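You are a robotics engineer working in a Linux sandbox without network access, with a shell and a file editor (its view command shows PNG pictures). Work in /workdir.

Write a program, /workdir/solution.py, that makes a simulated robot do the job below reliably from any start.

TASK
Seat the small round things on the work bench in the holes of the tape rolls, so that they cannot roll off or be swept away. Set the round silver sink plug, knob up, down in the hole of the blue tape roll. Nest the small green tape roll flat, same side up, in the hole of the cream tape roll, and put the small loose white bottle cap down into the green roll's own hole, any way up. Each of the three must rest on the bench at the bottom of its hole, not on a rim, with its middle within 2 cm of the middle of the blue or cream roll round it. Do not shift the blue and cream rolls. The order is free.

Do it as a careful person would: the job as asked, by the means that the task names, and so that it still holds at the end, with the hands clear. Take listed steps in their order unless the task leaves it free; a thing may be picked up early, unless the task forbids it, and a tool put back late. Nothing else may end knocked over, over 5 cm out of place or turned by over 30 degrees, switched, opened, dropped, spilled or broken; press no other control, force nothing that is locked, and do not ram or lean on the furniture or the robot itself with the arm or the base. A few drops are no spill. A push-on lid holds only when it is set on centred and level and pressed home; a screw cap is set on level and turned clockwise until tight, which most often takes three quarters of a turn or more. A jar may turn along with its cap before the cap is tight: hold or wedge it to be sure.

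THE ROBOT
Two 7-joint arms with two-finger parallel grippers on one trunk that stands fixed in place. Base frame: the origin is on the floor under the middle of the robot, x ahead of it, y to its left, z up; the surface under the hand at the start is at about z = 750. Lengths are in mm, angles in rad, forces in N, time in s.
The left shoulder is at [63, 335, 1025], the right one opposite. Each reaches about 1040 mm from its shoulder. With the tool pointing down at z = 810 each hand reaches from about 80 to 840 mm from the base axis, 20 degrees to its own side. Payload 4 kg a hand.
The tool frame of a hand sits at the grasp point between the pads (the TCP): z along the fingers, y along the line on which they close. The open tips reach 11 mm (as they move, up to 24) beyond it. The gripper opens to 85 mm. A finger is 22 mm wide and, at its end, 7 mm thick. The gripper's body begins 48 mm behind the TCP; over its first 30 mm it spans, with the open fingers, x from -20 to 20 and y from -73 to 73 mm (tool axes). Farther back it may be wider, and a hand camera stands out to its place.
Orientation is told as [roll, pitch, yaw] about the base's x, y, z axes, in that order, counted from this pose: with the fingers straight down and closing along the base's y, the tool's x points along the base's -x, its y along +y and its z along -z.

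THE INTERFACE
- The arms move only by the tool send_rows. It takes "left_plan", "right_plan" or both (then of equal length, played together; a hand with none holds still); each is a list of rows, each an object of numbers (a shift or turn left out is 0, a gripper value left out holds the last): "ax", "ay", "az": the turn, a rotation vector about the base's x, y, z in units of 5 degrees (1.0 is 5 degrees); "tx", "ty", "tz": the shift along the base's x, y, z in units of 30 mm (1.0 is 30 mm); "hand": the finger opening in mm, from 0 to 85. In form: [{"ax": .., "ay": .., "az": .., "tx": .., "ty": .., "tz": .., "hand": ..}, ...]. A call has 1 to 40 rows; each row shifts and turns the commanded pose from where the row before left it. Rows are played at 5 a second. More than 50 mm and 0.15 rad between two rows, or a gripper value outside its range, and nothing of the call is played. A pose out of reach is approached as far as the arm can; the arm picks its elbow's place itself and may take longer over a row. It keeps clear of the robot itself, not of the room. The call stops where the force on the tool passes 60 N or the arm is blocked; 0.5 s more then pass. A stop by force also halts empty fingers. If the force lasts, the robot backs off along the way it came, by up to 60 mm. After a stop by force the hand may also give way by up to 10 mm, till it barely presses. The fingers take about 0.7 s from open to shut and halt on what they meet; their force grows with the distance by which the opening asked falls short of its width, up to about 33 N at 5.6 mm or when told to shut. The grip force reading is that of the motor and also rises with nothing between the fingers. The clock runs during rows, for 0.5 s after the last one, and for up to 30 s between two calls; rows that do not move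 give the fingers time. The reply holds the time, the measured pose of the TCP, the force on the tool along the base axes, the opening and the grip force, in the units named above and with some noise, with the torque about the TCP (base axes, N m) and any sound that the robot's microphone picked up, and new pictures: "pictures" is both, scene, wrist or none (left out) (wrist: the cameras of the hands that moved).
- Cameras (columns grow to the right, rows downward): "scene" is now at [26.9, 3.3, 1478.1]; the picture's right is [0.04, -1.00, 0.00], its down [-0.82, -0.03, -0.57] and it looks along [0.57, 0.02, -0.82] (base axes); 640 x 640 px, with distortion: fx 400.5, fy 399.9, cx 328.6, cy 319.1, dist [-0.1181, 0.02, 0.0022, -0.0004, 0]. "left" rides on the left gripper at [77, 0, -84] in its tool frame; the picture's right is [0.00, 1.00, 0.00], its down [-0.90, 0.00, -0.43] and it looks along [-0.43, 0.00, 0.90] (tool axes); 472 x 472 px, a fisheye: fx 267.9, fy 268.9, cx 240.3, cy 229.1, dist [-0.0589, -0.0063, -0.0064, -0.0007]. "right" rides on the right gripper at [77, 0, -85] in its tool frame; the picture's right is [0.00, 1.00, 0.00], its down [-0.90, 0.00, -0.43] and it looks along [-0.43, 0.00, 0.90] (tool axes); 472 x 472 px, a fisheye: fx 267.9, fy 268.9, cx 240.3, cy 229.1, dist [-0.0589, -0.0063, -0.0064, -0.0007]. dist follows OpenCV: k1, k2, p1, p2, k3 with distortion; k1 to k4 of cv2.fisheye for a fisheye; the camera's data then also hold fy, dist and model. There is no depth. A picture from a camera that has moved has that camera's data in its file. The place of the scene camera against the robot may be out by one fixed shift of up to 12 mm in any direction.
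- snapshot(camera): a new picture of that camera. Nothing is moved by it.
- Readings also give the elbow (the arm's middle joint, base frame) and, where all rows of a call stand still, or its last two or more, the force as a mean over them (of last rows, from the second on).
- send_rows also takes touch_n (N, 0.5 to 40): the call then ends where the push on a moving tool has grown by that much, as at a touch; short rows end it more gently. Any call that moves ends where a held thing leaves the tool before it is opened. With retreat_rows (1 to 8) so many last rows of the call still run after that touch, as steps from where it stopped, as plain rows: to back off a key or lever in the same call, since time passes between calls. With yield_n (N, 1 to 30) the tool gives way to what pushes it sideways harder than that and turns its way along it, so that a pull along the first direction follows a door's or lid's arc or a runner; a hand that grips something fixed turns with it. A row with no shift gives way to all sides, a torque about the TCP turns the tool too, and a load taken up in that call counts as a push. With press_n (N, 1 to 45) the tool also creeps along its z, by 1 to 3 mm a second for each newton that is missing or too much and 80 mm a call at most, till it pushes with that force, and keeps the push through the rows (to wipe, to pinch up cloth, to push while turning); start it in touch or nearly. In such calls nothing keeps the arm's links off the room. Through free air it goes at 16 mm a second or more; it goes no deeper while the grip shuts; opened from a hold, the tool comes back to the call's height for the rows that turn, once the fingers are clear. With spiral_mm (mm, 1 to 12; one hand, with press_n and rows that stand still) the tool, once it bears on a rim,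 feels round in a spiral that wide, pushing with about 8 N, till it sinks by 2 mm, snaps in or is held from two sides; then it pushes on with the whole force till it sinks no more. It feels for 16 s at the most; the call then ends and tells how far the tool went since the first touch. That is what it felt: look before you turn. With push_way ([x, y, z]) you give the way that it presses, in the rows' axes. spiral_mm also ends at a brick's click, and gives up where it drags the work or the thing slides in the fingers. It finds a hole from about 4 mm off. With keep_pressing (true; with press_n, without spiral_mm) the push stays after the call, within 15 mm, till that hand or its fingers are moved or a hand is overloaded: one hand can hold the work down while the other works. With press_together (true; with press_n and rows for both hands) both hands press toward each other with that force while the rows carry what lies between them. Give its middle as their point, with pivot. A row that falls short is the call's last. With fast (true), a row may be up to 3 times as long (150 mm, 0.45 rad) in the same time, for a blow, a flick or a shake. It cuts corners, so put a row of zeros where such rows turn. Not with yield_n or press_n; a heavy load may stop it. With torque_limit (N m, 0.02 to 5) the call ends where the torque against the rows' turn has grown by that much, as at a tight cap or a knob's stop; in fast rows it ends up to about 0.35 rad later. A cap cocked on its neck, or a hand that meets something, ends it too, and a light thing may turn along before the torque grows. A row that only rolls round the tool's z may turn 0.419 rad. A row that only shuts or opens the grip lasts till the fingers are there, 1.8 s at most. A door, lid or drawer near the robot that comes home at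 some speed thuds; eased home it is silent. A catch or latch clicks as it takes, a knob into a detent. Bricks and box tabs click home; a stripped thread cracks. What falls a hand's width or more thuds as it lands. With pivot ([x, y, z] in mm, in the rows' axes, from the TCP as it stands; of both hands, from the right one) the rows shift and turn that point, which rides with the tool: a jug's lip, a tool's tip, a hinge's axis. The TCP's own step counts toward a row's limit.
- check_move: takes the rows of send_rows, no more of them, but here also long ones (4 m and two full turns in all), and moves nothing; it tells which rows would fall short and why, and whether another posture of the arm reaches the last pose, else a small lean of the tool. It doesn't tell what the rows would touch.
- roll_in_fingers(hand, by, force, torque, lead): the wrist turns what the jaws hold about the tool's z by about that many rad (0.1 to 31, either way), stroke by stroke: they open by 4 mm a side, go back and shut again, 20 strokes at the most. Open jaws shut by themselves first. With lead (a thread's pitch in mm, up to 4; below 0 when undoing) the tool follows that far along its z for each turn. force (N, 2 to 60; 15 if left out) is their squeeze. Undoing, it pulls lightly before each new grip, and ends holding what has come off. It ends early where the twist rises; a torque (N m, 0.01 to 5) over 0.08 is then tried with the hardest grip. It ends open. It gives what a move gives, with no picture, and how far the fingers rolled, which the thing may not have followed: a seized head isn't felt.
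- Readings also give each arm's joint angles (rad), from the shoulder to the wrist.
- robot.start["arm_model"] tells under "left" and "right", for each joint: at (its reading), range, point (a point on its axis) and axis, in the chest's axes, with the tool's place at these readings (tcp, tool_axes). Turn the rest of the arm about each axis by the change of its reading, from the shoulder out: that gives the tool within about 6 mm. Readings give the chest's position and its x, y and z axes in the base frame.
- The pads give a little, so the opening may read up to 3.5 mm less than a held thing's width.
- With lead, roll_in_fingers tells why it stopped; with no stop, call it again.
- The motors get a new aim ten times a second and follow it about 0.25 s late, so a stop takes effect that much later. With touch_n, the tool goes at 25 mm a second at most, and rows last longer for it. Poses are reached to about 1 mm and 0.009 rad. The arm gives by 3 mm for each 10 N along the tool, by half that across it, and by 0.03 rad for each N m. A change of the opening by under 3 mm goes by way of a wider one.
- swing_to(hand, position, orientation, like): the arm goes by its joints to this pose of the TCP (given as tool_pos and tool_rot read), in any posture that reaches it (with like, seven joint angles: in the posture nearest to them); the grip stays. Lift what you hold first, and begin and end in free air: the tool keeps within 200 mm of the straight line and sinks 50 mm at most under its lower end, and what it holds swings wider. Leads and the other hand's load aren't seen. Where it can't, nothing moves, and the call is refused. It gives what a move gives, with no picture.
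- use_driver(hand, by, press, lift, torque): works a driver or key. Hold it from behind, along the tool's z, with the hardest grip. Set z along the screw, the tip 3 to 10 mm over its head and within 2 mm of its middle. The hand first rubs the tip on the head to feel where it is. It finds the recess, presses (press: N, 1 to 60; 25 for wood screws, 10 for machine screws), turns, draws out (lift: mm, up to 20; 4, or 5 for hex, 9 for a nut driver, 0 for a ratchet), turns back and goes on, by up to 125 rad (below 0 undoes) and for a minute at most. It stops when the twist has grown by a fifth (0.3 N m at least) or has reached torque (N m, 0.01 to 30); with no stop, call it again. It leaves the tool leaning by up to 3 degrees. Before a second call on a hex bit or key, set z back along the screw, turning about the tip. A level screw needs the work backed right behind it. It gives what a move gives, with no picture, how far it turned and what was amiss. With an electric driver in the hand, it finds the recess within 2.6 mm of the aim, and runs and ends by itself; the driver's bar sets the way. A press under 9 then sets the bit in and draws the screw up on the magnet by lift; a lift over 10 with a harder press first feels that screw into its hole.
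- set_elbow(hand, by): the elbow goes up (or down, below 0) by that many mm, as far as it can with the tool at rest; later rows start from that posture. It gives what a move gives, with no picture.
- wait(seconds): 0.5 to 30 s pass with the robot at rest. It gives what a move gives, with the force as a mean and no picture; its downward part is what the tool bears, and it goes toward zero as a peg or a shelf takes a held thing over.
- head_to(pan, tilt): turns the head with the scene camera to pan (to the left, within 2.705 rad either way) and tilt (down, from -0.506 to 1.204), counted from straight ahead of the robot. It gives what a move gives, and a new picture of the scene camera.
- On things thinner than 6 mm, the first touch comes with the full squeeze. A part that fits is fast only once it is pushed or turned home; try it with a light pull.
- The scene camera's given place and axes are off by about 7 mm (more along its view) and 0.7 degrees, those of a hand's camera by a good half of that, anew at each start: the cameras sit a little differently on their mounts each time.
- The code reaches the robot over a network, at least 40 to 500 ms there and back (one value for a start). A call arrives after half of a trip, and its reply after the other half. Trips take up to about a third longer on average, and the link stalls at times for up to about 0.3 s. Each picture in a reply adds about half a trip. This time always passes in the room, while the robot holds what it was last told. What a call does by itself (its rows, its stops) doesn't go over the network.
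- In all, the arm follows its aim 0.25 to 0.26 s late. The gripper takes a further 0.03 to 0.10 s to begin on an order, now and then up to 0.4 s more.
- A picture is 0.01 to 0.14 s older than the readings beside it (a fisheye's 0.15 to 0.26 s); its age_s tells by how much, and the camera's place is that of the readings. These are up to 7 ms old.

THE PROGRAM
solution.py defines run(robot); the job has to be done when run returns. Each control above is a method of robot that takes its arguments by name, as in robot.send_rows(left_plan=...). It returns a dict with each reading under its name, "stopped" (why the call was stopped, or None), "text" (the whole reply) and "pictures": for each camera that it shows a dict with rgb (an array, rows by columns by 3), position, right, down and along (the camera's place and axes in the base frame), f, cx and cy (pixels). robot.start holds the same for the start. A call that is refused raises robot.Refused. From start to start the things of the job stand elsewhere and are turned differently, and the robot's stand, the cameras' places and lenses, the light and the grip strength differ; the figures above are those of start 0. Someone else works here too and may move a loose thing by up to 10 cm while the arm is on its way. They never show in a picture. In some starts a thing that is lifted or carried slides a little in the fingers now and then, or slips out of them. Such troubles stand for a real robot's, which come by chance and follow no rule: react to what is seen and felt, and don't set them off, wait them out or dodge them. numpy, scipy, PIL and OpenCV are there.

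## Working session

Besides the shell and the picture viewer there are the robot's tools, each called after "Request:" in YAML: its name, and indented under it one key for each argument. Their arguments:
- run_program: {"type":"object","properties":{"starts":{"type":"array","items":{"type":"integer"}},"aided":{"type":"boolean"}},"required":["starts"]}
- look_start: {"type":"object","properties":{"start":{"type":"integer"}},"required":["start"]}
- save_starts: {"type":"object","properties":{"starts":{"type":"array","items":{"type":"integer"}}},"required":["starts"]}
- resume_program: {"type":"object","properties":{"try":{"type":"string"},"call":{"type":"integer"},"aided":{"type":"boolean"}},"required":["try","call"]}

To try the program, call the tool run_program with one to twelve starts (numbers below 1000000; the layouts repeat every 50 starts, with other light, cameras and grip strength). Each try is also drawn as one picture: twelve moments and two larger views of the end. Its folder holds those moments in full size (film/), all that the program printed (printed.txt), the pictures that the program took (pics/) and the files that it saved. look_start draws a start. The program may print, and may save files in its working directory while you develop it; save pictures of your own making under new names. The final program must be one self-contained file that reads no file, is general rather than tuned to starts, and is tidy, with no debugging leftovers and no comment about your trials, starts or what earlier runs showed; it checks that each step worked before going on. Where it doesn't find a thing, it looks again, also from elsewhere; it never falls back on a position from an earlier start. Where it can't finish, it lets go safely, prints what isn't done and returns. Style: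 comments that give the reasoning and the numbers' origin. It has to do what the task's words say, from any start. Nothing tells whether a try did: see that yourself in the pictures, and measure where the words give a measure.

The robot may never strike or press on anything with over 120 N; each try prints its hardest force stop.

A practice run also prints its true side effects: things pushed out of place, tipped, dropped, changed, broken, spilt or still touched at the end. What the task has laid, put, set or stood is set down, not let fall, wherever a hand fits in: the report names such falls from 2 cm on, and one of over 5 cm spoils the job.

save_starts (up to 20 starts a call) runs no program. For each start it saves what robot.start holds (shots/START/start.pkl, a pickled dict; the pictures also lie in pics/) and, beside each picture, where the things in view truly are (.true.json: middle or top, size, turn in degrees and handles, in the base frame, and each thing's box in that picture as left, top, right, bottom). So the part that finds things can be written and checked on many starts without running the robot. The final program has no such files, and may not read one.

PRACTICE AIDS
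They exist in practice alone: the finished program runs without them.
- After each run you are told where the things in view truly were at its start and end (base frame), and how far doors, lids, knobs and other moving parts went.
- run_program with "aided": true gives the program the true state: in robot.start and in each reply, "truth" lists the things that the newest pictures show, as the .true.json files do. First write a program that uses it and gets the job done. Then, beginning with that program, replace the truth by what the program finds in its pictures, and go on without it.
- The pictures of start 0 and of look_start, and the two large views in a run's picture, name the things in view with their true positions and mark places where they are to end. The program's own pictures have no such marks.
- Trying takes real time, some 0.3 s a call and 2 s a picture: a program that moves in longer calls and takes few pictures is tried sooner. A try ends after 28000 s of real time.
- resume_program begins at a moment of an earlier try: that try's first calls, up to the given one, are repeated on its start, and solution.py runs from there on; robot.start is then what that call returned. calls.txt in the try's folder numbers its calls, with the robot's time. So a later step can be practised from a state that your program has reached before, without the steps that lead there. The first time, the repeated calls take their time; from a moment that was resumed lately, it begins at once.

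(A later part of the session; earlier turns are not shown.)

```bash
cd /workdir/dev; cat p0_head.py p3_job.py
```

```text
"""Seats the plug in the blue roll, the green roll in the cream roll and the cap in the green roll.

The head camera gives rough places. A hand camera, calibrated on a big roll, then measures each
thing by fitting its circles to the edges in the picture. A thing is carried low and round the
others, measured again in the fingers, lowered into its hole and looked at once more. Whatever
goes amiss, the hand lets go and the step begins anew from what is seen. Lengths are in mm.
"""


HOSTS = {"plug": "blue", "green": "cream", "cap": "green"}  # the roll that each thing goes into
BIG_ROLL = {"plug": "blue", "green": "cream", "cap": "cream"}
LABELS = {"blue": "blue roll", "cream": "cream roll", "green": "green roll", "plug": "plug", "cap": "cap"}
# How each thing is held: its width between the pads, the opening before the grip, the height of
# the tips over its foot, the lowest that the tips may go over its hole, and the most tilt there.
# The plug is held by its knob and goes right down. No finger fits into the 7 and 3 mm gaps round
# the other two, so they are held by their top 9 mm and let go with the tips 1 mm over the rim,
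# by when they are well inside their holes.
Grip = namedtuple("Grip", "width opening tips floor most_tilt")
GRIPS = {
    "plug": Grip(20.5, 45.0, 12.0, 0.0, np.radians(45)),
    "green": Grip(61.5, OPEN, 10.0, 26.0, np.radians(30)),
    "cap": Grip(27.5, 55.0, 9.0, 20.0, np.radians(30)),
}
Plan = namedtuple("Plan", "hand turn tilt direct")
WORK_AREA = (np.array([250.0, -600.0]), np.array([1150.0, 1000.0]))  # what the arms can reach ahead
CLOSE_LOOK, WIDE_LOOK = 60.0, 160.0  # heights of the tips; the wide look shows 300 mm all round
# Heights of a carried thing's foot: so low over bare bench that a slip is harmless, and over the
# rolls (25 mm) with room to spare for a thing that sags in the fingers.
CARRY_LOW, CARRY_HIGH = 15.0, 41.0
ATTEMPTS = 14


class Job:
    def __init__(self, robot):
        self.robot = robot
        self.arms = {hand: Arm(robot, hand) for hand in SHOULDER}
        self.arm = None  # the arm that is out over the bench; the other is parked
        self.places = {}  # where each thing was last seen
        self.measured = set()  # the things whose place is from a hand camera, not the head's
        self.in_view = set()  # the things in the last look
        self.lying = {}  # the angle of the axis of a thing that the last look showed on its side
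        self.bare = None  # the bench from the head, and each spot's distance from its edge or clutter
        self.held = None  # the name of the thing in the fingers
        self.offset = None  # its foot in the tool's frame
        self.handled = set()  # the things that have been in the fingers
        self.blocked = []  # spots and headings at which the fingers met something on their way down
        self.rolls_missed = 0  # how often a hole was gone when a thing arrived over it

    # Finding things

    def head_view(self, aside=0.0):
        """The head starts out turned toward the work, and the work area lies more to the left."""
        self.use(None)
        pan = 0.5 * self.robot.start["head pan, tilt"][0] + 0.1 + aside
        return View(self.robot.head_to(pan=pan, tilt=0.9)["pictures"]["scene"])

    def survey(self):
        """First places of all things, good to 40 mm, and the map of the bare bench."""
        view = self.head_view()
        top = TopView(view, *WORK_AREA, 0.0, 4.0)
        bare = ndimage.gaussian_filter(top.share["bench"] * top.seen, 1.0) > 0.5
        for name, shape in SHAPES.items():
            spots = [xy for xy in candidates(view, name, *WORK_AREA) if self.gap(xy, name) > 0]
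            if spots:
                self.places[name] = standing(spots[0])
                # The things of the job move, so they are wiped from the map, with what they hide.
                behind = (spots[0] - view.position[:2]) * shape.height / (view.position[2] - BENCH)
                bare |= top.distance(spots[0] + behind / 2) < shape.radius + 25.0
        distance = ndimage.distance_transform_edt(np.pad(bare[1:-1, 1:-1], 1)) * top.cell
        # Shadows on the floor have the bench's colour too; the bench is the largest such patch.
        patches = ndimage.label(distance > 30.0)[0]
        bench = patches == np.bincount(patches[patches > 0], minlength=1).argmax()
        self.bare = top, np.where(bench, distance, np.minimum(distance, 30.0))

    def gap(self, xy, *but):
        """The distance from the spots xy to the nearest thing of the job."""
        return np.min([np.linalg.norm(xy - place[:2], axis=-1) - SHAPES[name].radius
                       for name, place in self.places.items() if name not in but]
                      + [np.full(xy.shape[:-1], np.inf)], axis=0)

    def room(self, xy, *but):
        """Like gap, with the clutter and the bench's edges counted too."""
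        top, distance = self.bare
        # The map's border is never bare, so spots beyond it may take the border's value.
        cells = np.clip(np.round((xy - top.low) / top.cell), 0, np.subtract(distance.shape, 1)).astype(int)
        return np.minimum(self.gap(xy, *but), distance[cells[..., 0], cells[..., 1]])

    def use(self, hand):
        """Parks the other arm, and has this one's camera measured before it is first trusted."""
        for arm in self.arms.values():
            if arm.hand != hand:
                arm.park()
        self.arm = self.arms.get(hand)
        if self.arm and self.arm.mount is None:
            self.calibrate(hand)

    def calibrate(self, hand):
        """The camera sits several mm off its given place, more than the holes have to spare."""
        rolls = ("blue", "cream")
        known = sorted(((roll, self.places[roll][:2]) for roll in rolls if roll in self.places),
                       key=lambda lead: np.linalg.norm(lead[1] - SHOULDER[hand][:2]))
        for roll, xy in chain(known, ((roll, xy) for roll in rolls for xy in self.sightings(roll, [hand]))):
            self.arm = self.arms[hand]
            fit = self.views_agree(roll, xy)
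            if fit:
                self.arm.mount, self.places[roll] = fit.mount, fit.place
                self.measured.add(roll)
                return
        raise Hopeless("neither big roll is to be seen")

    def views_agree(self, roll, xy):
        """Views of a roll from different sides and heights agree only for the camera's true mount."""
        pictures, guesses = [], []
        for height, turn in ((WIDE_LOOK, 0.0), (CLOSE_LOOK, -1.1), (40.0, 0.0), (CLOSE_LOOK, 1.1)):
            pictures.append(self.arm.look_at(xy, height, turn))
            # A camera 18 mm off along its view puts the outer edge 8 mm out: hence the first window.
            fits = [(fit_thing(pictures, np.zeros(6), roll, [*guesses, standing(spot)], ON_BENCH,
                               (8.0, 5.0, 2.5, 1.2), calibrate=True), spot)
                    for spot in candidates(View(pictures[-1]), roll, xy - 200.0, xy + 200.0)]
            fit, xy = max(fits, key=lambda pair: pair[0].support, default=(None, None))
            if not fit or fit.support < 0.55:
                return None
            guesses.append(standing(xy))
        return fit

    def sightings(self, name, hands):
        """Spots in reach where the head, turned three ways, finds the thing's colours."""
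        for aside in (0.0, 0.5, -0.5):
            for xy in candidates(self.head_view(aside), name, *WORK_AREA)[:3]:
                # No hand goes over a spot amid clutter, where anything may stand up high.
                by_bare_bench = self.room(xy + 80.0 * unit(np.arange(8) * np.pi / 4), *SHAPES).max() > 40.0
                if by_bare_bench and any(reachable(hand, xy).any() for hand in hands):
                    yield xy

    def leads(self, name):
        """Where to look for the thing and from how high: its last place, then all that the head finds."""
        if name in self.measured:
            yield self.places[name][:2], CLOSE_LOOK
        if name in self.places:
            yield self.places[name][:2], WIDE_LOOK
        for xy in self.sightings(name, self.arms):
            yield xy, WIDE_LOOK

    def look(self, subject, xy, height):
        """Looks at the spot for the subject, and notes all other things that show."""
        nearest = min(self.arms, key=lambda hand: np.linalg.norm(xy - SHOULDER[hand][:2]))
        self.use(self.arm.hand if self.arm and reachable(self.arm.hand, xy).any() else nearest)
        picture = self.arm.look_at(xy, height)
        self.in_view, self.lying = set(), {}
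        for name in SHAPES:
            # In its hole a thing lacks the surroundings that it is told by, so the hole is tried too.
            known = [self.places[other][:2] for other in (name, HOSTS.get(name)) if other in self.places]
            place = recognise(picture, self.arm.mount, name, xy, known)
            if place is not None:
                self.in_view.add(name)
                # A glimpse from the side is out by up to 4 % of its distance, far more than a look from above.
                doubt = max(4.0, 0.04 * np.linalg.norm(place[:2] - xy))
                if name == subject or name not in self.measured or np.linalg.norm(place - self.places[name]) > doubt:
                    self.places[name] = place
                self.measured.add(name)
        if "cap" in self.handled - self.in_view:  # a slip may have toppled it
            found = cap_on_its_side(View(picture, self.arm.mount), xy, self.places["cream"])
            if found:
                self.in_view.add("cap")
                self.places["cap"], self.lying["cap"] = standing(found[0]), found[1]

    def find(self, name):
        """Ends with the thing measured from close above."""
        for xy, height in self.leads(name):
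            self.look(name, xy, height)
            if name in self.in_view and (height > CLOSE_LOOK or np.linalg.norm(self.places[name][:2] - xy) > 30.0):
                self.look(name, self.places[name][:2], CLOSE_LOOK)
            if name in self.in_view:
                return
        raise Hopeless(f"the {LABELS[name]} is not to be seen")

    # Planning

    def plan(self, name, host):
        """The arm, turn and tilt of the grip, and whether that grip serves over the hole as well."""
        xy, grip = self.places[name][:2], GRIPS[name]
        # The outline (ahead, aside) that the tilted 22 by 7 mm fingers sweep below the rims as they close.
        fingers = np.array([(ahead, side * aside) for ahead in (-12.0, 2.0, 16.0) for side in (-1, 1)
                            for aside in (grip.width / 2, grip.opening / 2 + 8.0)])
        options = []
        for hand in self.arms:
            serving = reachable(hand, self.places[host]) & (TILTS <= grip.most_tilt)
            if name not in self.handled and self.room(xy + 60.0 * unit(azimuth(hand, xy)), *SHAPES) < 60.0:
                serving &= TILTS > np.radians(18)  # clutter is close behind: the camera may stand out 45 mm at most
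            turns = np.radians(np.arange(-90, 91, 15))
            if name in self.lying:  # a cap on its side is held across its axis; it fits its hole that way too
                turns = [np.arctan(np.tan(self.lying[name] - azimuth(hand, xy)))]
            for turn in turns:
                swept = xy + fingers @ unit(azimuth(hand, xy) + turn + np.array([0.0, np.pi / 2]))
                cramped = max(0.0, 5.0 - self.gap(swept, name).min())
                cramped += sum(10.0 * np.cos(azimuth(hand, xy) + turn - heading) ** 2
                               for spot, heading in self.blocked if np.linalg.norm(spot - xy) < 20.0)
                fetch = reachable(hand, xy, turn) & reachable(hand, xy)
                direct = fetch & serving
                for tilts in (direct, fetch):
                    if tilts.any():
                        plan = Plan(hand, turn, nearest_tilt(tilts), tilts is direct)
                        # In degrees of tilt: room for the fingers comes first, then saving a
                        # second grip, then saving a change of arms.
                        cost = (np.degrees(abs(plan.tilt - USUAL_TILT) + 0.3 * abs(turn)) + 20.0 * cramped
                                + 60.0 * (not plan.direct) + 12.0 * self.arms[hand].parked)
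                        options.append((cost, plan))
        if not options:
            raise Hopeless(f"the {LABELS[name]} is out of reach")
        return min(options)[1]

    def spots_in_reach(self, tilt):
        """A grid of spots that the working arm can carry a thing to at this tilt."""
        spots = self.bare[0].xy[::5, ::5].reshape(-1, 2)
        return spots[reachable(self.arm.hand, spots)[:, abs(TILTS - tilt).argmin()]]

    def stopover(self, name, host, tilt):
        """A free spot to fetch a far thing to, from where one grip takes it into its hole."""
        spots, goal = self.spots_in_reach(tilt), self.places[host][:2]
        onward = np.any([reachable(hand, spots) & reachable(hand, goal) & (TILTS < USUAL_TILT)
                         for hand in self.arms], axis=(0, 2))
        way = np.linalg.norm(spots - self.places[name][:2], axis=1) + np.linalg.norm(spots - goal, axis=1)
        merit = np.minimum(self.room(spots, name), 100.0) - 0.15 * way - 100.0 * ~onward
        return spots[merit.argmax()]

    def route(self, name, goal, tilt):
        """Spots along a way with one bend that keeps off other things, clutter and the bench's edges."""
        start = self.places[name][:2]
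        bends = np.vstack([(start + goal) / 2, self.spots_in_reach(tilt)])
        legs = [np.linspace(start, bends, 25, axis=1), np.linspace(bends, goal, 25, axis=1)]
        at_goal = [other for other, place in self.places.items() if np.linalg.norm(place[:2] - goal) < 20.0]
        cost = 0.0
        for leg in legs:
            crowding = np.maximum(SHAPES[name].radius + 60.0 - self.room(leg, name, *at_goal), 0.0) / 20.0
            cost += np.linalg.norm(leg[:, -1] - leg[:, 0], axis=1) * (1.0 + crowding**2).mean(1)
        return np.vstack([leg[cost.argmin()] for leg in legs])

    # Handling

    def foot(self):
        return self.arm.position + self.arm.axes @ self.offset

    def holding_at(self, xy, height):
        """The pose that has the held thing's foot that high over the spot."""
        heading, tilt = azimuth(self.arm.hand, xy), self.arm.aim.tilt
        return Pose(standing(xy, height) - tool_axes(heading, tilt) @ self.offset, heading, tilt)

    def tip_height(self):
        at_bench = tips_at(np.zeros(2), 0.0, 0.0, self.arm.aim.tilt, self.arm.opening)
        return self.arm.position[2] - at_bench.position[2]

    def pick(self, name, plan):
        arm, grip = self.arm, GRIPS[name]
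        # A roll that is only fetched is gripped over its whole height.
        tips = 3.0 if name == "green" and not plan.direct else grip.tips
        heading = azimuth(arm.hand, self.places[name]) + plan.turn
        arm.travel(raised(tips_at(self.places[name], tips, heading, plan.tilt, grip.width), 35.0),
                   opening=grip.opening, picture=True)
        if name not in self.lying:
            fit = fit_thing([arm.picture], arm.mount, name, self.places[name], ON_BENCH)
            if fit.support < 0.5:
                raise Setback("it is no longer where it was seen")
            self.places[name] = fit.place
        pose = tips_at(self.places[name], tips, heading, plan.tilt, grip.width)
        if arm.move(pose, step=5.0, gently=True):
            self.blocked.append((self.places[name][:2], heading))
            raise Setback("the fingers met something on their way down")
        arm.correct(pose.position)
        # 8 mm short of the width gives the full force, and no snap that would flip a slipping thing.
        arm.grip(grip.width - 8.0)
        self.handled.add(name)
        # The fingers centre the thing between them.
        self.held, self.offset = name, (self.places[name] - arm.position) @ arm.axes * [1.0, 0.0, 1.0]
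        if not self.grips_right():
            raise Setback("the fingers did not close on it")

    def grips_right(self):
        return abs(self.arm.opening - GRIPS[self.held].width) < 3.5

    def sits_right(self):
        """Measures the held thing in the last picture: has it slid no more than can be made up for?"""
        arm, expected = self.arm, self.foot()
        if not self.grips_right():
            raise Setback("it slipped out of the fingers")
        # The cap is too small to show its height by its size, and in the hand's shadow it may not
        # show at all; but however it hangs, it clears the rims, and the touch guards its way in.
        is_cap = self.held == "cap"
        freedom = between_pads(arm.aim.heading)[: 2 if is_cap else 3]
        fit = fit_thing([arm.picture], arm.mount, self.held, expected, freedom)
        if fit.support < 0.5:
            return is_cap
        # Nothing slides upward, and believing so would take it over the rims too low.
        slide = np.minimum(fit.place - expected, [np.inf, np.inf, 0.0])
        self.offset = self.offset + slide @ arm.axes
        return np.linalg.norm(slide) < 5.0

    def carry(self, way):
        """Takes the held thing along the way, low until it must pass over something.

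        Returns the spot where it left the low level, which is free to put the thing back on.
        """
        free = self.gap(way, self.held) > SHAPES[self.held].radius + 25.0
        end = len(way) - 1 if free.all() else max(free.argmin() - 1, 0)
        bend = len(way) // 2
        low, high = ([bend, end], []) if end > bend else ([end], [bend])
        self.arm.move(raised(self.arm.aim, CARRY_LOW), *(self.holding_at(way[i], CARRY_LOW) for i in low),
                      step=25.0, picture=True)
        if end < len(way) - 1:
            if not self.sits_right():
                raise Setback("it has slid in the fingers")
            self.arm.move(*(self.holding_at(way[i], CARRY_HIGH) for i in [end, *high, -1]), step=25.0, picture=True)
        return way[end]

    def seat(self, host, origin, refuge):
        """Lowers the held thing into the hole under it, or else takes it back to free bench."""
        arm, grip = self.arm, GRIPS[self.held]
        fit = fit_thing([arm.picture], arm.mount, host, self.places[host], ON_BENCH)
        if fit.support < 0.3:
            # Once, someone may have moved it. If it happens again, the hand may be what moves it.
            self.rolls_missed += 1
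            self.take_back(origin, (Hopeless if self.rolls_missed > 1 else Setback)("the roll has moved"))
        if not self.sits_right():
            self.take_back(refuge, Setback("it has slid in the fingers"))
        over_rim = self.holding_at(fit.place[:2], SHAPES[host].height + 6.0)
        if arm.move(over_rim, step=5.0, gently=True):
            self.take_back(refuge, Setback("it met something over the hole"))
        arm.correct(over_rim.position)
        # Down to the bench, and 3 mm more to be sure of the touch, or till the tips near the rim.
        depth = min(self.foot()[2] - BENCH + 3.0, self.tip_height() - grip.floor)
        bottom = arm.position[2] - depth
        if arm.move(raised(arm.aim, -depth), step=4.0, gently=True) and arm.position[2] > bottom + 7.0:
            self.take_back(refuge, Setback("it came down on the rim"))
        self.release()

    def take_back(self, xy, why):
        self.arm.move(raised(self.arm.aim, BENCH + CARRY_HIGH + 5.0 - self.foot()[2]),
                      self.holding_at(xy, CARRY_HIGH + 5.0), step=25.0)
        raise why

    def release(self):
        self.places[self.held] = standing(self.foot())
        self.arm.grip(GRIPS[self.held].width + 12.0)
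        self.held = None

    def clear_hand(self):
        """Sets down whatever the hand holds, where it is, and lifts the fingers clear."""
        if self.held:
            if self.arm.opening > GRIPS[self.held].width - 6.0:
                self.arm.move(raised(self.arm.aim, BENCH - 2.0 - self.foot()[2]), step=4.0, gently=True)
            self.release()
        if self.arm and self.tip_height() < CLOSE_LOOK - 10.0:
            self.arm.move(raised(self.arm.aim, CLOSE_LOOK - self.tip_height()), step=15.0)

    def nudge(self, name, host, middle):
        """Pushes a thing that a slip has left on a rim into its hole, or else off the roll."""
        radius, hole = SHAPES[name].radius, self.places[host][:2]
        out = np.linalg.norm(middle - hole)
        way = (middle - hole) / out
        # Farther out it may lean on the roll's outside, and pushing it in would shift the roll. Of a
        # cap on the cream rim only the overhang shows, so that seems to be farther out than it is.
        if out < (64.5 if name == "cap" else 45.0):
            way, end = -way, hole + (SHAPES[host].hole + radius) / 2 * way
        else:
            end = hole + 100.0 * way  # far enough to catch the plug's knob if the tips ride over its edge
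        start = middle - (radius + 12.0) * way  # clear of it even if its middle is misjudged
        # The shut tips are 22 by 14 mm; one of their flat sides is turned to face the way.
        arm = self.arm
        quarters, turn = np.divmod(np.arctan2(way[1], way[0]) - azimuth(arm.hand, middle) + np.pi / 4, np.pi / 2)
        turn -= np.pi / 4
        tilts = reachable(arm.hand, np.array([start, end]), turn).all(0)
        if not tilts.any():
            raise Hopeless(f"the {LABELS[name]} lies askew out of reach")
        start, end = (tips_at(xy - (7.0 if quarters % 2 else 11.0) * way, RIM + 2.0, azimuth(arm.hand, middle) + turn,
                              nearest_tilt(tilts, 0.0), 0.0) for xy in (start, end))
        arm.move(raised(start, CLOSE_LOOK - RIM), opening=0.0)
        if arm.move(start, step=5.0, gently=True):
            raise Setback("the fingers met something on their way down")
        arm.correct(start.position)
        arm.move(end, step=4.0, gently=True)

    # The steps

    def is_inside(self, name, host, xy):
        """Its outline is inside the hole, which puts it within 11 mm of the big roll's middle."""
        return np.linalg.norm(xy - self.places[host][:2]) < SHAPES[host].hole - SHAPES[name].radius + 2.0

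    def askew(self, name, host):
        """Looks down the hole. Returns the thing's middle if it is on or in the roll but not flat."""
        self.find(host)
        if name in self.in_view or name not in self.handled:
            return None
        return perched(View(self.arm.picture, self.arm.mount), name, self.places[BIG_ROLL[name]])

    def attempt(self, name, host):
        """Returns True if the thing is seen to be seated; else it has one go at that."""
        if self.bare is None:
            self.survey()
        if name not in self.handled and name in self.places and host in self.places:
            self.use(self.plan(name, host).hand)
        middle = self.askew(name, host)
        if middle is not None:
            # With their middles that far in, plug and cap cannot stay up on a rim; the green roll can.
            if name != "green" and self.is_inside(name, host, middle):
                return True
            again = self.askew(name, host)
            if again is None or np.linalg.norm(again - middle) > 6.0:
                raise Setback("it is not at rest")
            self.nudge(name, host, again)
            return False
        if name not in self.in_view or not self.is_inside(name, host, self.places[name][:2]):
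            self.find(name)
        if self.is_inside(name, host, self.places[name][:2]):
            return True
        plan = self.plan(name, host)
        self.use(plan.hand)
        goal = self.places[host][:2] if plan.direct else self.stopover(name, host, plan.tilt)
        self.pick(name, plan)
        origin = self.places[name][:2]
        refuge = self.carry(self.route(name, goal, plan.tilt))
        if plan.direct:
            self.seat(host, origin, refuge)
        return False

    def step(self, name, host):
        """Returns None once the thing is seen seated, else why it is not."""
        why = None
        for _ in range(ATTEMPTS):
            try:
                self.clear_hand()
                if self.attempt(name, host):
                    return None
                why = "it was not seen to be seated"
            except (Setback, self.robot.Refused) as setback:
                why = str(setback)
                print(f"{LABELS[name]}: {why}; looking again")
            except Hopeless as reason:
                return str(reason)
        return why

    def withdraw(self):
        """Lets go and takes both hands away from the bench."""
        for _ in range(3):
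            try:
                self.clear_hand()
                return self.use(None)
            except (Setback, self.robot.Refused) as setback:
                print(f"The hands are not clear yet: {setback}")


def run(robot):
    job = Job(robot)
    undone = {}
    try:
        # The second round checks that the earlier steps have held through the later ones.
        for name in ("plug", "green", "cap", "plug", "green"):
            host = HOSTS[name]
            if not undone.get(name):
                undone[name] = f"the {LABELS[host]} is not seated" if undone.get(host) else job.step(name, host)
    finally:
        job.withdraw()
    for name, host in HOSTS.items():
        if undone[name]:
            print(f"Not done: the {LABELS[name]} into the {LABELS[host]}, because {undone[name]}.")
    if not any(undone.values()):
        print("Done: the plug, the green roll and the cap are seen seated.")
```

```bash
cd /workdir/dev; cat p1_vision.py
```

```text
from collections import namedtuple
from itertools import chain

import cv2
import numpy as np
from scipy import ndimage
from scipy.linalg import block_diag
from scipy.optimize import least_squares
from scipy.spatial.transform import Rotation

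BENCH = 750.0  # height of the bench top, from the task
RIM = 25.0  # height of the two big rolls

# Sizes of the things in mm: outer radius, height, radius of the hole.
Shape = namedtuple("Shape", "radius height hole")
SHAPES = {
    "blue": Shape(56.0, RIM, 38.0),
    "cream": Shape(56.0, RIM, 38.0),
    "green": Shape(31.0, 19.0, 17.2),
    "plug": Shape(34.0, 27.0, 0.0),
    "cap": Shape(14.0, 18.0, 0.0),
}
# The circles that show as sharp edges: radius, height over the thing's foot, and +1 where the
# brighter side is inside. Blur moves an edge by about 0.3 mm toward its dark side; the radii
# include that. The plug's disc is widest 6 mm up; the cap's lit wall shows its foot as well.
CIRCLES = {
    "blue": [(56.3, RIM, 1), (37.7, RIM, -1)],
    "cream": [(56.3, RIM, 1), (37.7, RIM, -1)],
    "green": [(31.2, 19.0, 1), (17.0, 19.0, -1)],
    "plug": [(33.6, 6.0, 1)],
    "cap": [(13.8, 18.0, 1), (14.0, 0.0, 1)],
}
# What a thing looks like from afar: the height of the plane in which to look, and rings round
# its middle (from, to, colour, weight). It mostly has bare bench round it, but not inside a roll;
# the cap is white all over from above, but only a pale ring when it is upside down.
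PATTERNS = {
    "blue": (RIM, [(43, 54, "blue", 1.0), (0, 32, "not blue", 1.0), (78, 90, "bench", 0.7)]),
    "cream": (RIM, [(43, 54, "white", 1.0), (17, 32, "not white", 1.0), (78, 90, "bench", 0.7)]),
    "green": (19.0, [(22, 30, "green", 1.0), (0, 12, "not green", 1.0), (46, 56, "bench", 0.6)]),
    "plug": (8.0, [(20, 30, "pale", 1.0), (0, 20, "pale", 1.0), (42, 52, "not pale", 1.0), (42, 52, "bench", 0.6)]),
    "cap": (16.0, [(10, 14, "pale", 1.0), (0, 12, "white", 0.3), (21, 30, "not pale", 1.0), (21, 30, "bench", 1.0)]),
}

# A place is [x, y, z] of the middle of a level thing's foot. A fit may move it along the rows of
# a freedom, by no more than a row's length either way.
ON_BENCH = np.array([[15.0, 0.0, 0.0], [0.0, 15.0, 0.0]])
# A camera's mount is its shift and turn against the given pose; the scale of these is three times
# the error that the task states. The turn about its own axis is left out: that does not show in
# the middle of the picture, where the work is.
MOUNT_SCALE = np.diag([15.0] * 3 + [0.025] * 3)[:5]
Fit = namedtuple("Fit", "place support mount")
SURE = 0.65  # the share of an outline that identifies a thing; a finger or a shadow may hide the rest


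def unit(angle):
    return np.stack([np.cos(angle), np.sin(angle)], -1)


def ramp(value, low, high):
    return np.clip((value - low) / (high - low), 0.0, 1.0)


def standing(xy, height=0.0):
    """The place of a thing whose foot is that high over the bench."""
    return np.array([xy[0], xy[1], BENCH + height])


def between_pads(heading):
    """The freedom of a held thing: the pads fix it sideways, but it can slide along them and down."""
    return np.array([[*8.0 * unit(heading), 0.0], [*unit(heading + np.pi / 2), 0.0], [0.0, 0.0, 9.0]])


class View:
    """A picture with its camera; mount is the camera's true pose against the given one."""

    def __init__(self, picture, mount=np.zeros(6)):
        self.picture = picture
        self.rgb = picture["rgb"]
        self.fisheye = picture["model"] == "fisheye"
        self.focal = np.array([picture["f"], picture["fy"]])
        self.centre = np.array([picture["cx"], picture["cy"]])
        self.dist = picture["dist"]
        given = np.array([picture["right"], picture["down"], picture["along"]]).T
        self.position = picture["position"] + given @ mount[:3]
        self.axes = given @ Rotation.from_rotvec(mount[3:]).as_matrix()

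    def _fisheye_gain(self, angle):
        return np.polyval([*self.dist[3::-1], 1.0], angle**2)

    def project(self, points):
        """Pixels of points; NaN where they are outside the picture."""
        local = (points - self.position) @ self.axes
        side = np.linalg.norm(local[..., :2], axis=-1, keepdims=True) + 1e-9
        angle = np.arctan2(side, local[..., 2:])
        if self.fisheye:
            flat = local[..., :2] / side * angle * self._fisheye_gain(angle)
        else:
            k1, k2, p1, p2, k3 = self.dist
            flat = local[..., :2] / np.maximum(local[..., 2:], 1.0)
            square = (flat**2).sum(-1, keepdims=True)
            skew = np.array([p2, p1])
            gain = np.polyval([k3, k2, k1, 1.0], square) + 2 * (flat @ skew)[..., None]
            flat = flat * gain + square * skew
        pixels = flat * self.focal + self.centre
        # The fisheye's lit circle ends 1.0 rad off its axis; no lens model holds beyond that.
        seen = (angle < 1.0) & (pixels > 0) & (pixels < np.array(self.rgb.shape[1::-1]) - 1)
        return np.where(seen.all(-1, keepdims=True), pixels, np.nan)

    def sample(self, points):
        """Colours at a two-dimensional array of points; NaN outside the picture."""
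        pixels = self.project(points).astype(np.float32)
        colours = cv2.remap(self.rgb.astype(np.float32), np.nan_to_num(pixels), None, cv2.INTER_LINEAR)
        colours[np.isnan(pixels[..., 0])] = np.nan
        return colours


class TopView:
    """A picture laid onto a level plane, and sorted into colours relative to the bench's own."""

    def __init__(self, view, low, high, height, cell):
        self.low, self.cell = np.asarray(low, float), cell
        self.xy = np.stack(np.meshgrid(*(np.arange(a, b, cell) for a, b in zip(low, high)), indexing="ij"), -1)
        colours = np.log(4.0 + view.sample(np.insert(self.xy, 2, BENCH + height, axis=-1)))
        self.seen = np.isfinite(colours[..., 0])
        # Taking the bench's colour off removes the light's brightness and cast. What is left in
        # (red, green, blue) is about (0.1, 0.4, 0.85) for the blue roll, (0, 0.5, 0.1) for the
        # green one, 1.0 to 1.2 for cream and white and 0.3 to 1.2 for the mirroring plug.
        relative = np.nan_to_num(colours - self._bench_colour(colours[self.seen]))
        red, green, blue = np.moveaxis(relative, -1, 0)
        least, most = relative.min(-1), relative.max(-1)
        grey = 1 - ramp(most - least, 0.2, 0.35)
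        self.share = {
            "blue": ramp(blue - red, 0.25, 0.55),
            "green": ramp(green - np.maximum(red, blue), 0.1, 0.28),
            "white": ramp(least, 0.4, 0.8) * grey,
            "pale": ramp(least, 0.1, 0.45) * grey,
            "bench": (1 - ramp(most, 0.25, 0.5)) * ramp(least, -0.7, -0.4) * grey,
        }
        self.share.update({"not " + name: 1 - share for name, share in self.share.items()})

    @staticmethod
    def _bench_colour(colours):
        """The commonest colour of the darker pixels; the black gripper is darker still."""
        if len(colours) < 100:
            return np.zeros(3)
        brightness = colours.mean(-1)
        top = np.percentile(brightness, 60)
        counts, edges = np.histogram(brightness, 60, (min(np.percentile(brightness, 97) - 1.7, top - 0.1), top))
        peak = edges[ndimage.gaussian_filter1d(counts.astype(float), 3).argmax()]
        return np.median(colours[np.argsort(abs(brightness - peak))[: len(colours) // 5]], axis=0)

    def distance(self, xy):
        return np.linalg.norm(self.xy - xy[:2], axis=-1)

    def ring_mean(self, image, inner, outer):
        steps = np.arange(-int(outer / self.cell), int(outer / self.cell) + 1) * self.cell
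        radius = np.hypot(*np.meshgrid(steps, steps))
        kernel = ((radius >= inner) & (radius <= outer)).astype(np.float32)
        return cv2.filter2D((image * self.seen).astype(np.float32), -1, kernel / kernel.sum(),
                            borderType=cv2.BORDER_CONSTANT)


def candidates(view, name, low, high):
    """Spots between the corners low and high that have the thing's colours, the likeliest first."""
    height, rings = PATTERNS[name]
    top = TopView(view, low, high, height, 2.0)
    score = np.prod([1 - weight + weight * top.ring_mean(top.share[colour], inner, outer)
                     for inner, outer, colour, weight in rings], axis=0)
    score = ndimage.gaussian_filter(score, 1.0)
    peaks = (score == ndimage.maximum_filter(score, 15)) & (score > 0.12)
    return top.xy[peaks][np.argsort(-score[peaks])][:4]


def find_edges(view, name, place, window):
    """Edge points within window mm of the thing's circles, and how many were looked for.

    Each circle gives (radius, height, rays to its edge points in the camera's axes).
    """
    outward = np.insert(unit(np.arange(72) * np.pi / 36), 2, 0.0, axis=-1)
    step = 0.25
    offsets = np.arange(-window - 1.5, window + 1.51, step)
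    camera = view.position - place
    found, sought = [], 0
    for radius, height, sign in CIRCLES[name]:
        middle = place + [0.0, 0.0, height]
        colours = view.sample(middle + outward[:, None] * (radius + offsets)[None, :, None])
        # White and silver stand out from every roll in their weakest colour, the rolls from the
        # bench in their strongest.
        profile = colours.max(-1) if SHAPES[name].hole else colours.min(-1)
        usable = np.isfinite(profile).all(1)
        if sign > 0 and name != "plug":
            # Where the outer wall shows as a thin strip, its top edge blurs into its foot.
            wall = (outward @ camera - radius) * SHAPES[name].height / camera[2]
            usable &= (wall > 2.5) | (wall < 0.4) if height > 0 else wall > 0.4
        profile = ndimage.gaussian_filter1d(np.nan_to_num(profile), 2, axis=1)
        slope = -sign * np.gradient(profile, step, axis=1)
        rows = np.arange(len(profile))
        best = slope[:, 6:-6].argmax(1) + 6
        before, peak, after = (slope[rows, best + k] for k in (-1, 0, 1))
        # The bench's mottle and the grain change by under 6 % a mm.
        sharp = usable & (peak >= np.maximum(before, after)) & (peak > 0.06 * (profile[rows, best] + 15))
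        offset = offsets[best] + step * 0.5 * (before - after) / np.minimum(before - 2 * peak + after, -1e-6)
        points = middle + outward * (radius + offset)[:, None]
        found.append((radius, height, (points[sharp] - view.position) @ view.axes))
        sought += usable.sum()
    return found, sought


def edge_errors(view, edges, place):
    """How far, in the circles' planes, the edge points lie outside their circles."""
    errors = []
    for radius, height, rays in edges:
        camera = view.position - place - [0.0, 0.0, height]
        rays = rays @ view.axes.T
        points = camera - rays * camera[2] / rays[:, 2:]
        errors.append(np.linalg.norm(points, axis=1) - radius)
    return np.concatenate(errors)


def fit_thing(pictures, mount, name, guess, freedom, windows=(5.0, 2.5, 1.2), calibrate=False):
    """Fits the thing's circles, and on request the camera's mount, to the edges in pictures.

    guess is one place, or one for each picture to start its edge search from. The fit's support
    is the share of the circles that has an edge within 0.6 mm or 0.8 pixels, in the worst picture.
    """
    starts = np.broadcast_to(guess, (len(pictures), 3))
    prior = np.concatenate([starts.mean(0), mount])
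    moves = block_diag(freedom, MOUNT_SCALE if calibrate else MOUNT_SCALE[:0])
    state = np.zeros(len(moves))
    limits = np.where(np.arange(len(moves)) < len(freedom), 1.0, np.inf)

    def unpack(state):
        return np.split(prior + state @ moves, [3])

    def errors(state, edges):
        place, mount = unpack(state)
        return [edge_errors(View(picture, mount), found, place) for picture, (found, _) in zip(pictures, edges)]

    for window in windows:
        edges = [find_edges(View(picture, mount), name, start, window) for picture, start in zip(pictures, starts)]
        state = least_squares(lambda state: np.concatenate(errors(state, edges) + [1.5 * state]), state,
                              bounds=(-limits, limits), loss="cauchy", f_scale=0.25 * window, max_nfev=15).x
        place, mount = unpack(state)
        starts = [place] * len(pictures)
    tolerances = [max(0.6, 0.8 * (picture["position"][2] - BENCH) / picture["f"]) for picture in pictures]
    support = min((abs(error) < tolerance).sum() / max(sought, 50)
                  for error, tolerance, (_, sought) in zip(errors(state, edges), tolerances, edges))
    return Fit(place, support, mount)


def recognise(picture, mount, name, near, known):
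    """The thing's place if a hand camera's picture of the spot near shows it flat on the bench.

    Colours and the known spots only give guesses; the circles' edges decide. The known spots are
    also tried with narrow windows: in its hole the plug's bevel mirrors the dark wall, which makes
    a false edge 5 mm inside the true one.
    """
    spots = [*candidates(View(picture, mount), name, near - 300.0, near + 300.0), *known]
    fits = [fit_thing([picture], mount, name, standing(xy), ON_BENCH) for xy in spots]
    fits += [fit_thing([picture], mount, name, standing(xy), ON_BENCH, (2.0, 2.0, 1.2)) for xy in known]
    best = max(fits, key=lambda fit: fit.support, default=None)
    return best.place if best and best.support > SURE else None


def patches_of(view, name, near, roll):
    """A top view on the level of the rims, and in it the numbered patches of the thing's colour."""
    top = TopView(view, near - 250.0, near + 250.0, RIM, 1.0)
    if name == "cap":
        # Its big roll is white too: the rim, 38 to 56 mm out, is blanked with 2 mm to spare.
        shows = (top.share["white"] > 0.9) & (abs(top.distance(roll) - 47.0) > 11.0)
    else:
        shows = top.share["pale" if name == "plug" else "green"] > 0.5
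    patches = ndimage.label(ndimage.binary_opening(shows, iterations=2))[0]  # drops the 3 mm cardboard cores
    if name == "cap":
        # The floor beyond the bench's edge is white as well, but far larger than the cap's 620 mm2.
        patches[np.bincount(patches.ravel())[patches] > 1200] = 0
    return top, patches


def perched(view, name, roll):
    """The middle of a thing that lies on, in or against the big roll right under the camera, or None."""
    radius = SHAPES[name].radius
    top, patches = patches_of(view, name, roll[:2], roll)
    # Sheen on the bench is as pale as the plug, so that must overlap the roll itself to count.
    cover = top.ring_mean((patches > 0) & (top.distance(roll) < (54.0 if name == "plug" else 66.0)), 0.0, radius)
    if cover.max() < 0.08:
        return None
    middle = top.xy.reshape(-1, 2)[cover.argmax()]
    for _ in range(3):
        middle = top.xy[(patches > 0) & (top.distance(middle) < 1.5 * radius)].mean(0)
    return middle


def cap_on_its_side(view, near, roll):
    """The middle and the axis's angle of a patch outside the roll like the cap's side (28 by 18 mm), or None."""
    top, patches = patches_of(view, "cap", near, roll)
    for label in np.unique(patches * (top.distance(near) < 120.0) * (top.distance(roll) > 47.0))[1:]:
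        points = top.xy[patches == label]
        middle, sides, degrees = cv2.minAreaRect(points.astype(np.float32))
        if 13.0 < min(sides) < 0.87 * max(sides) < 27.0 and len(points) > max(300.0, 0.85 * np.prod(sides)):
            return np.array(middle), np.radians(degrees + 90.0 * (sides[1] < sides[0]))
    return None
```

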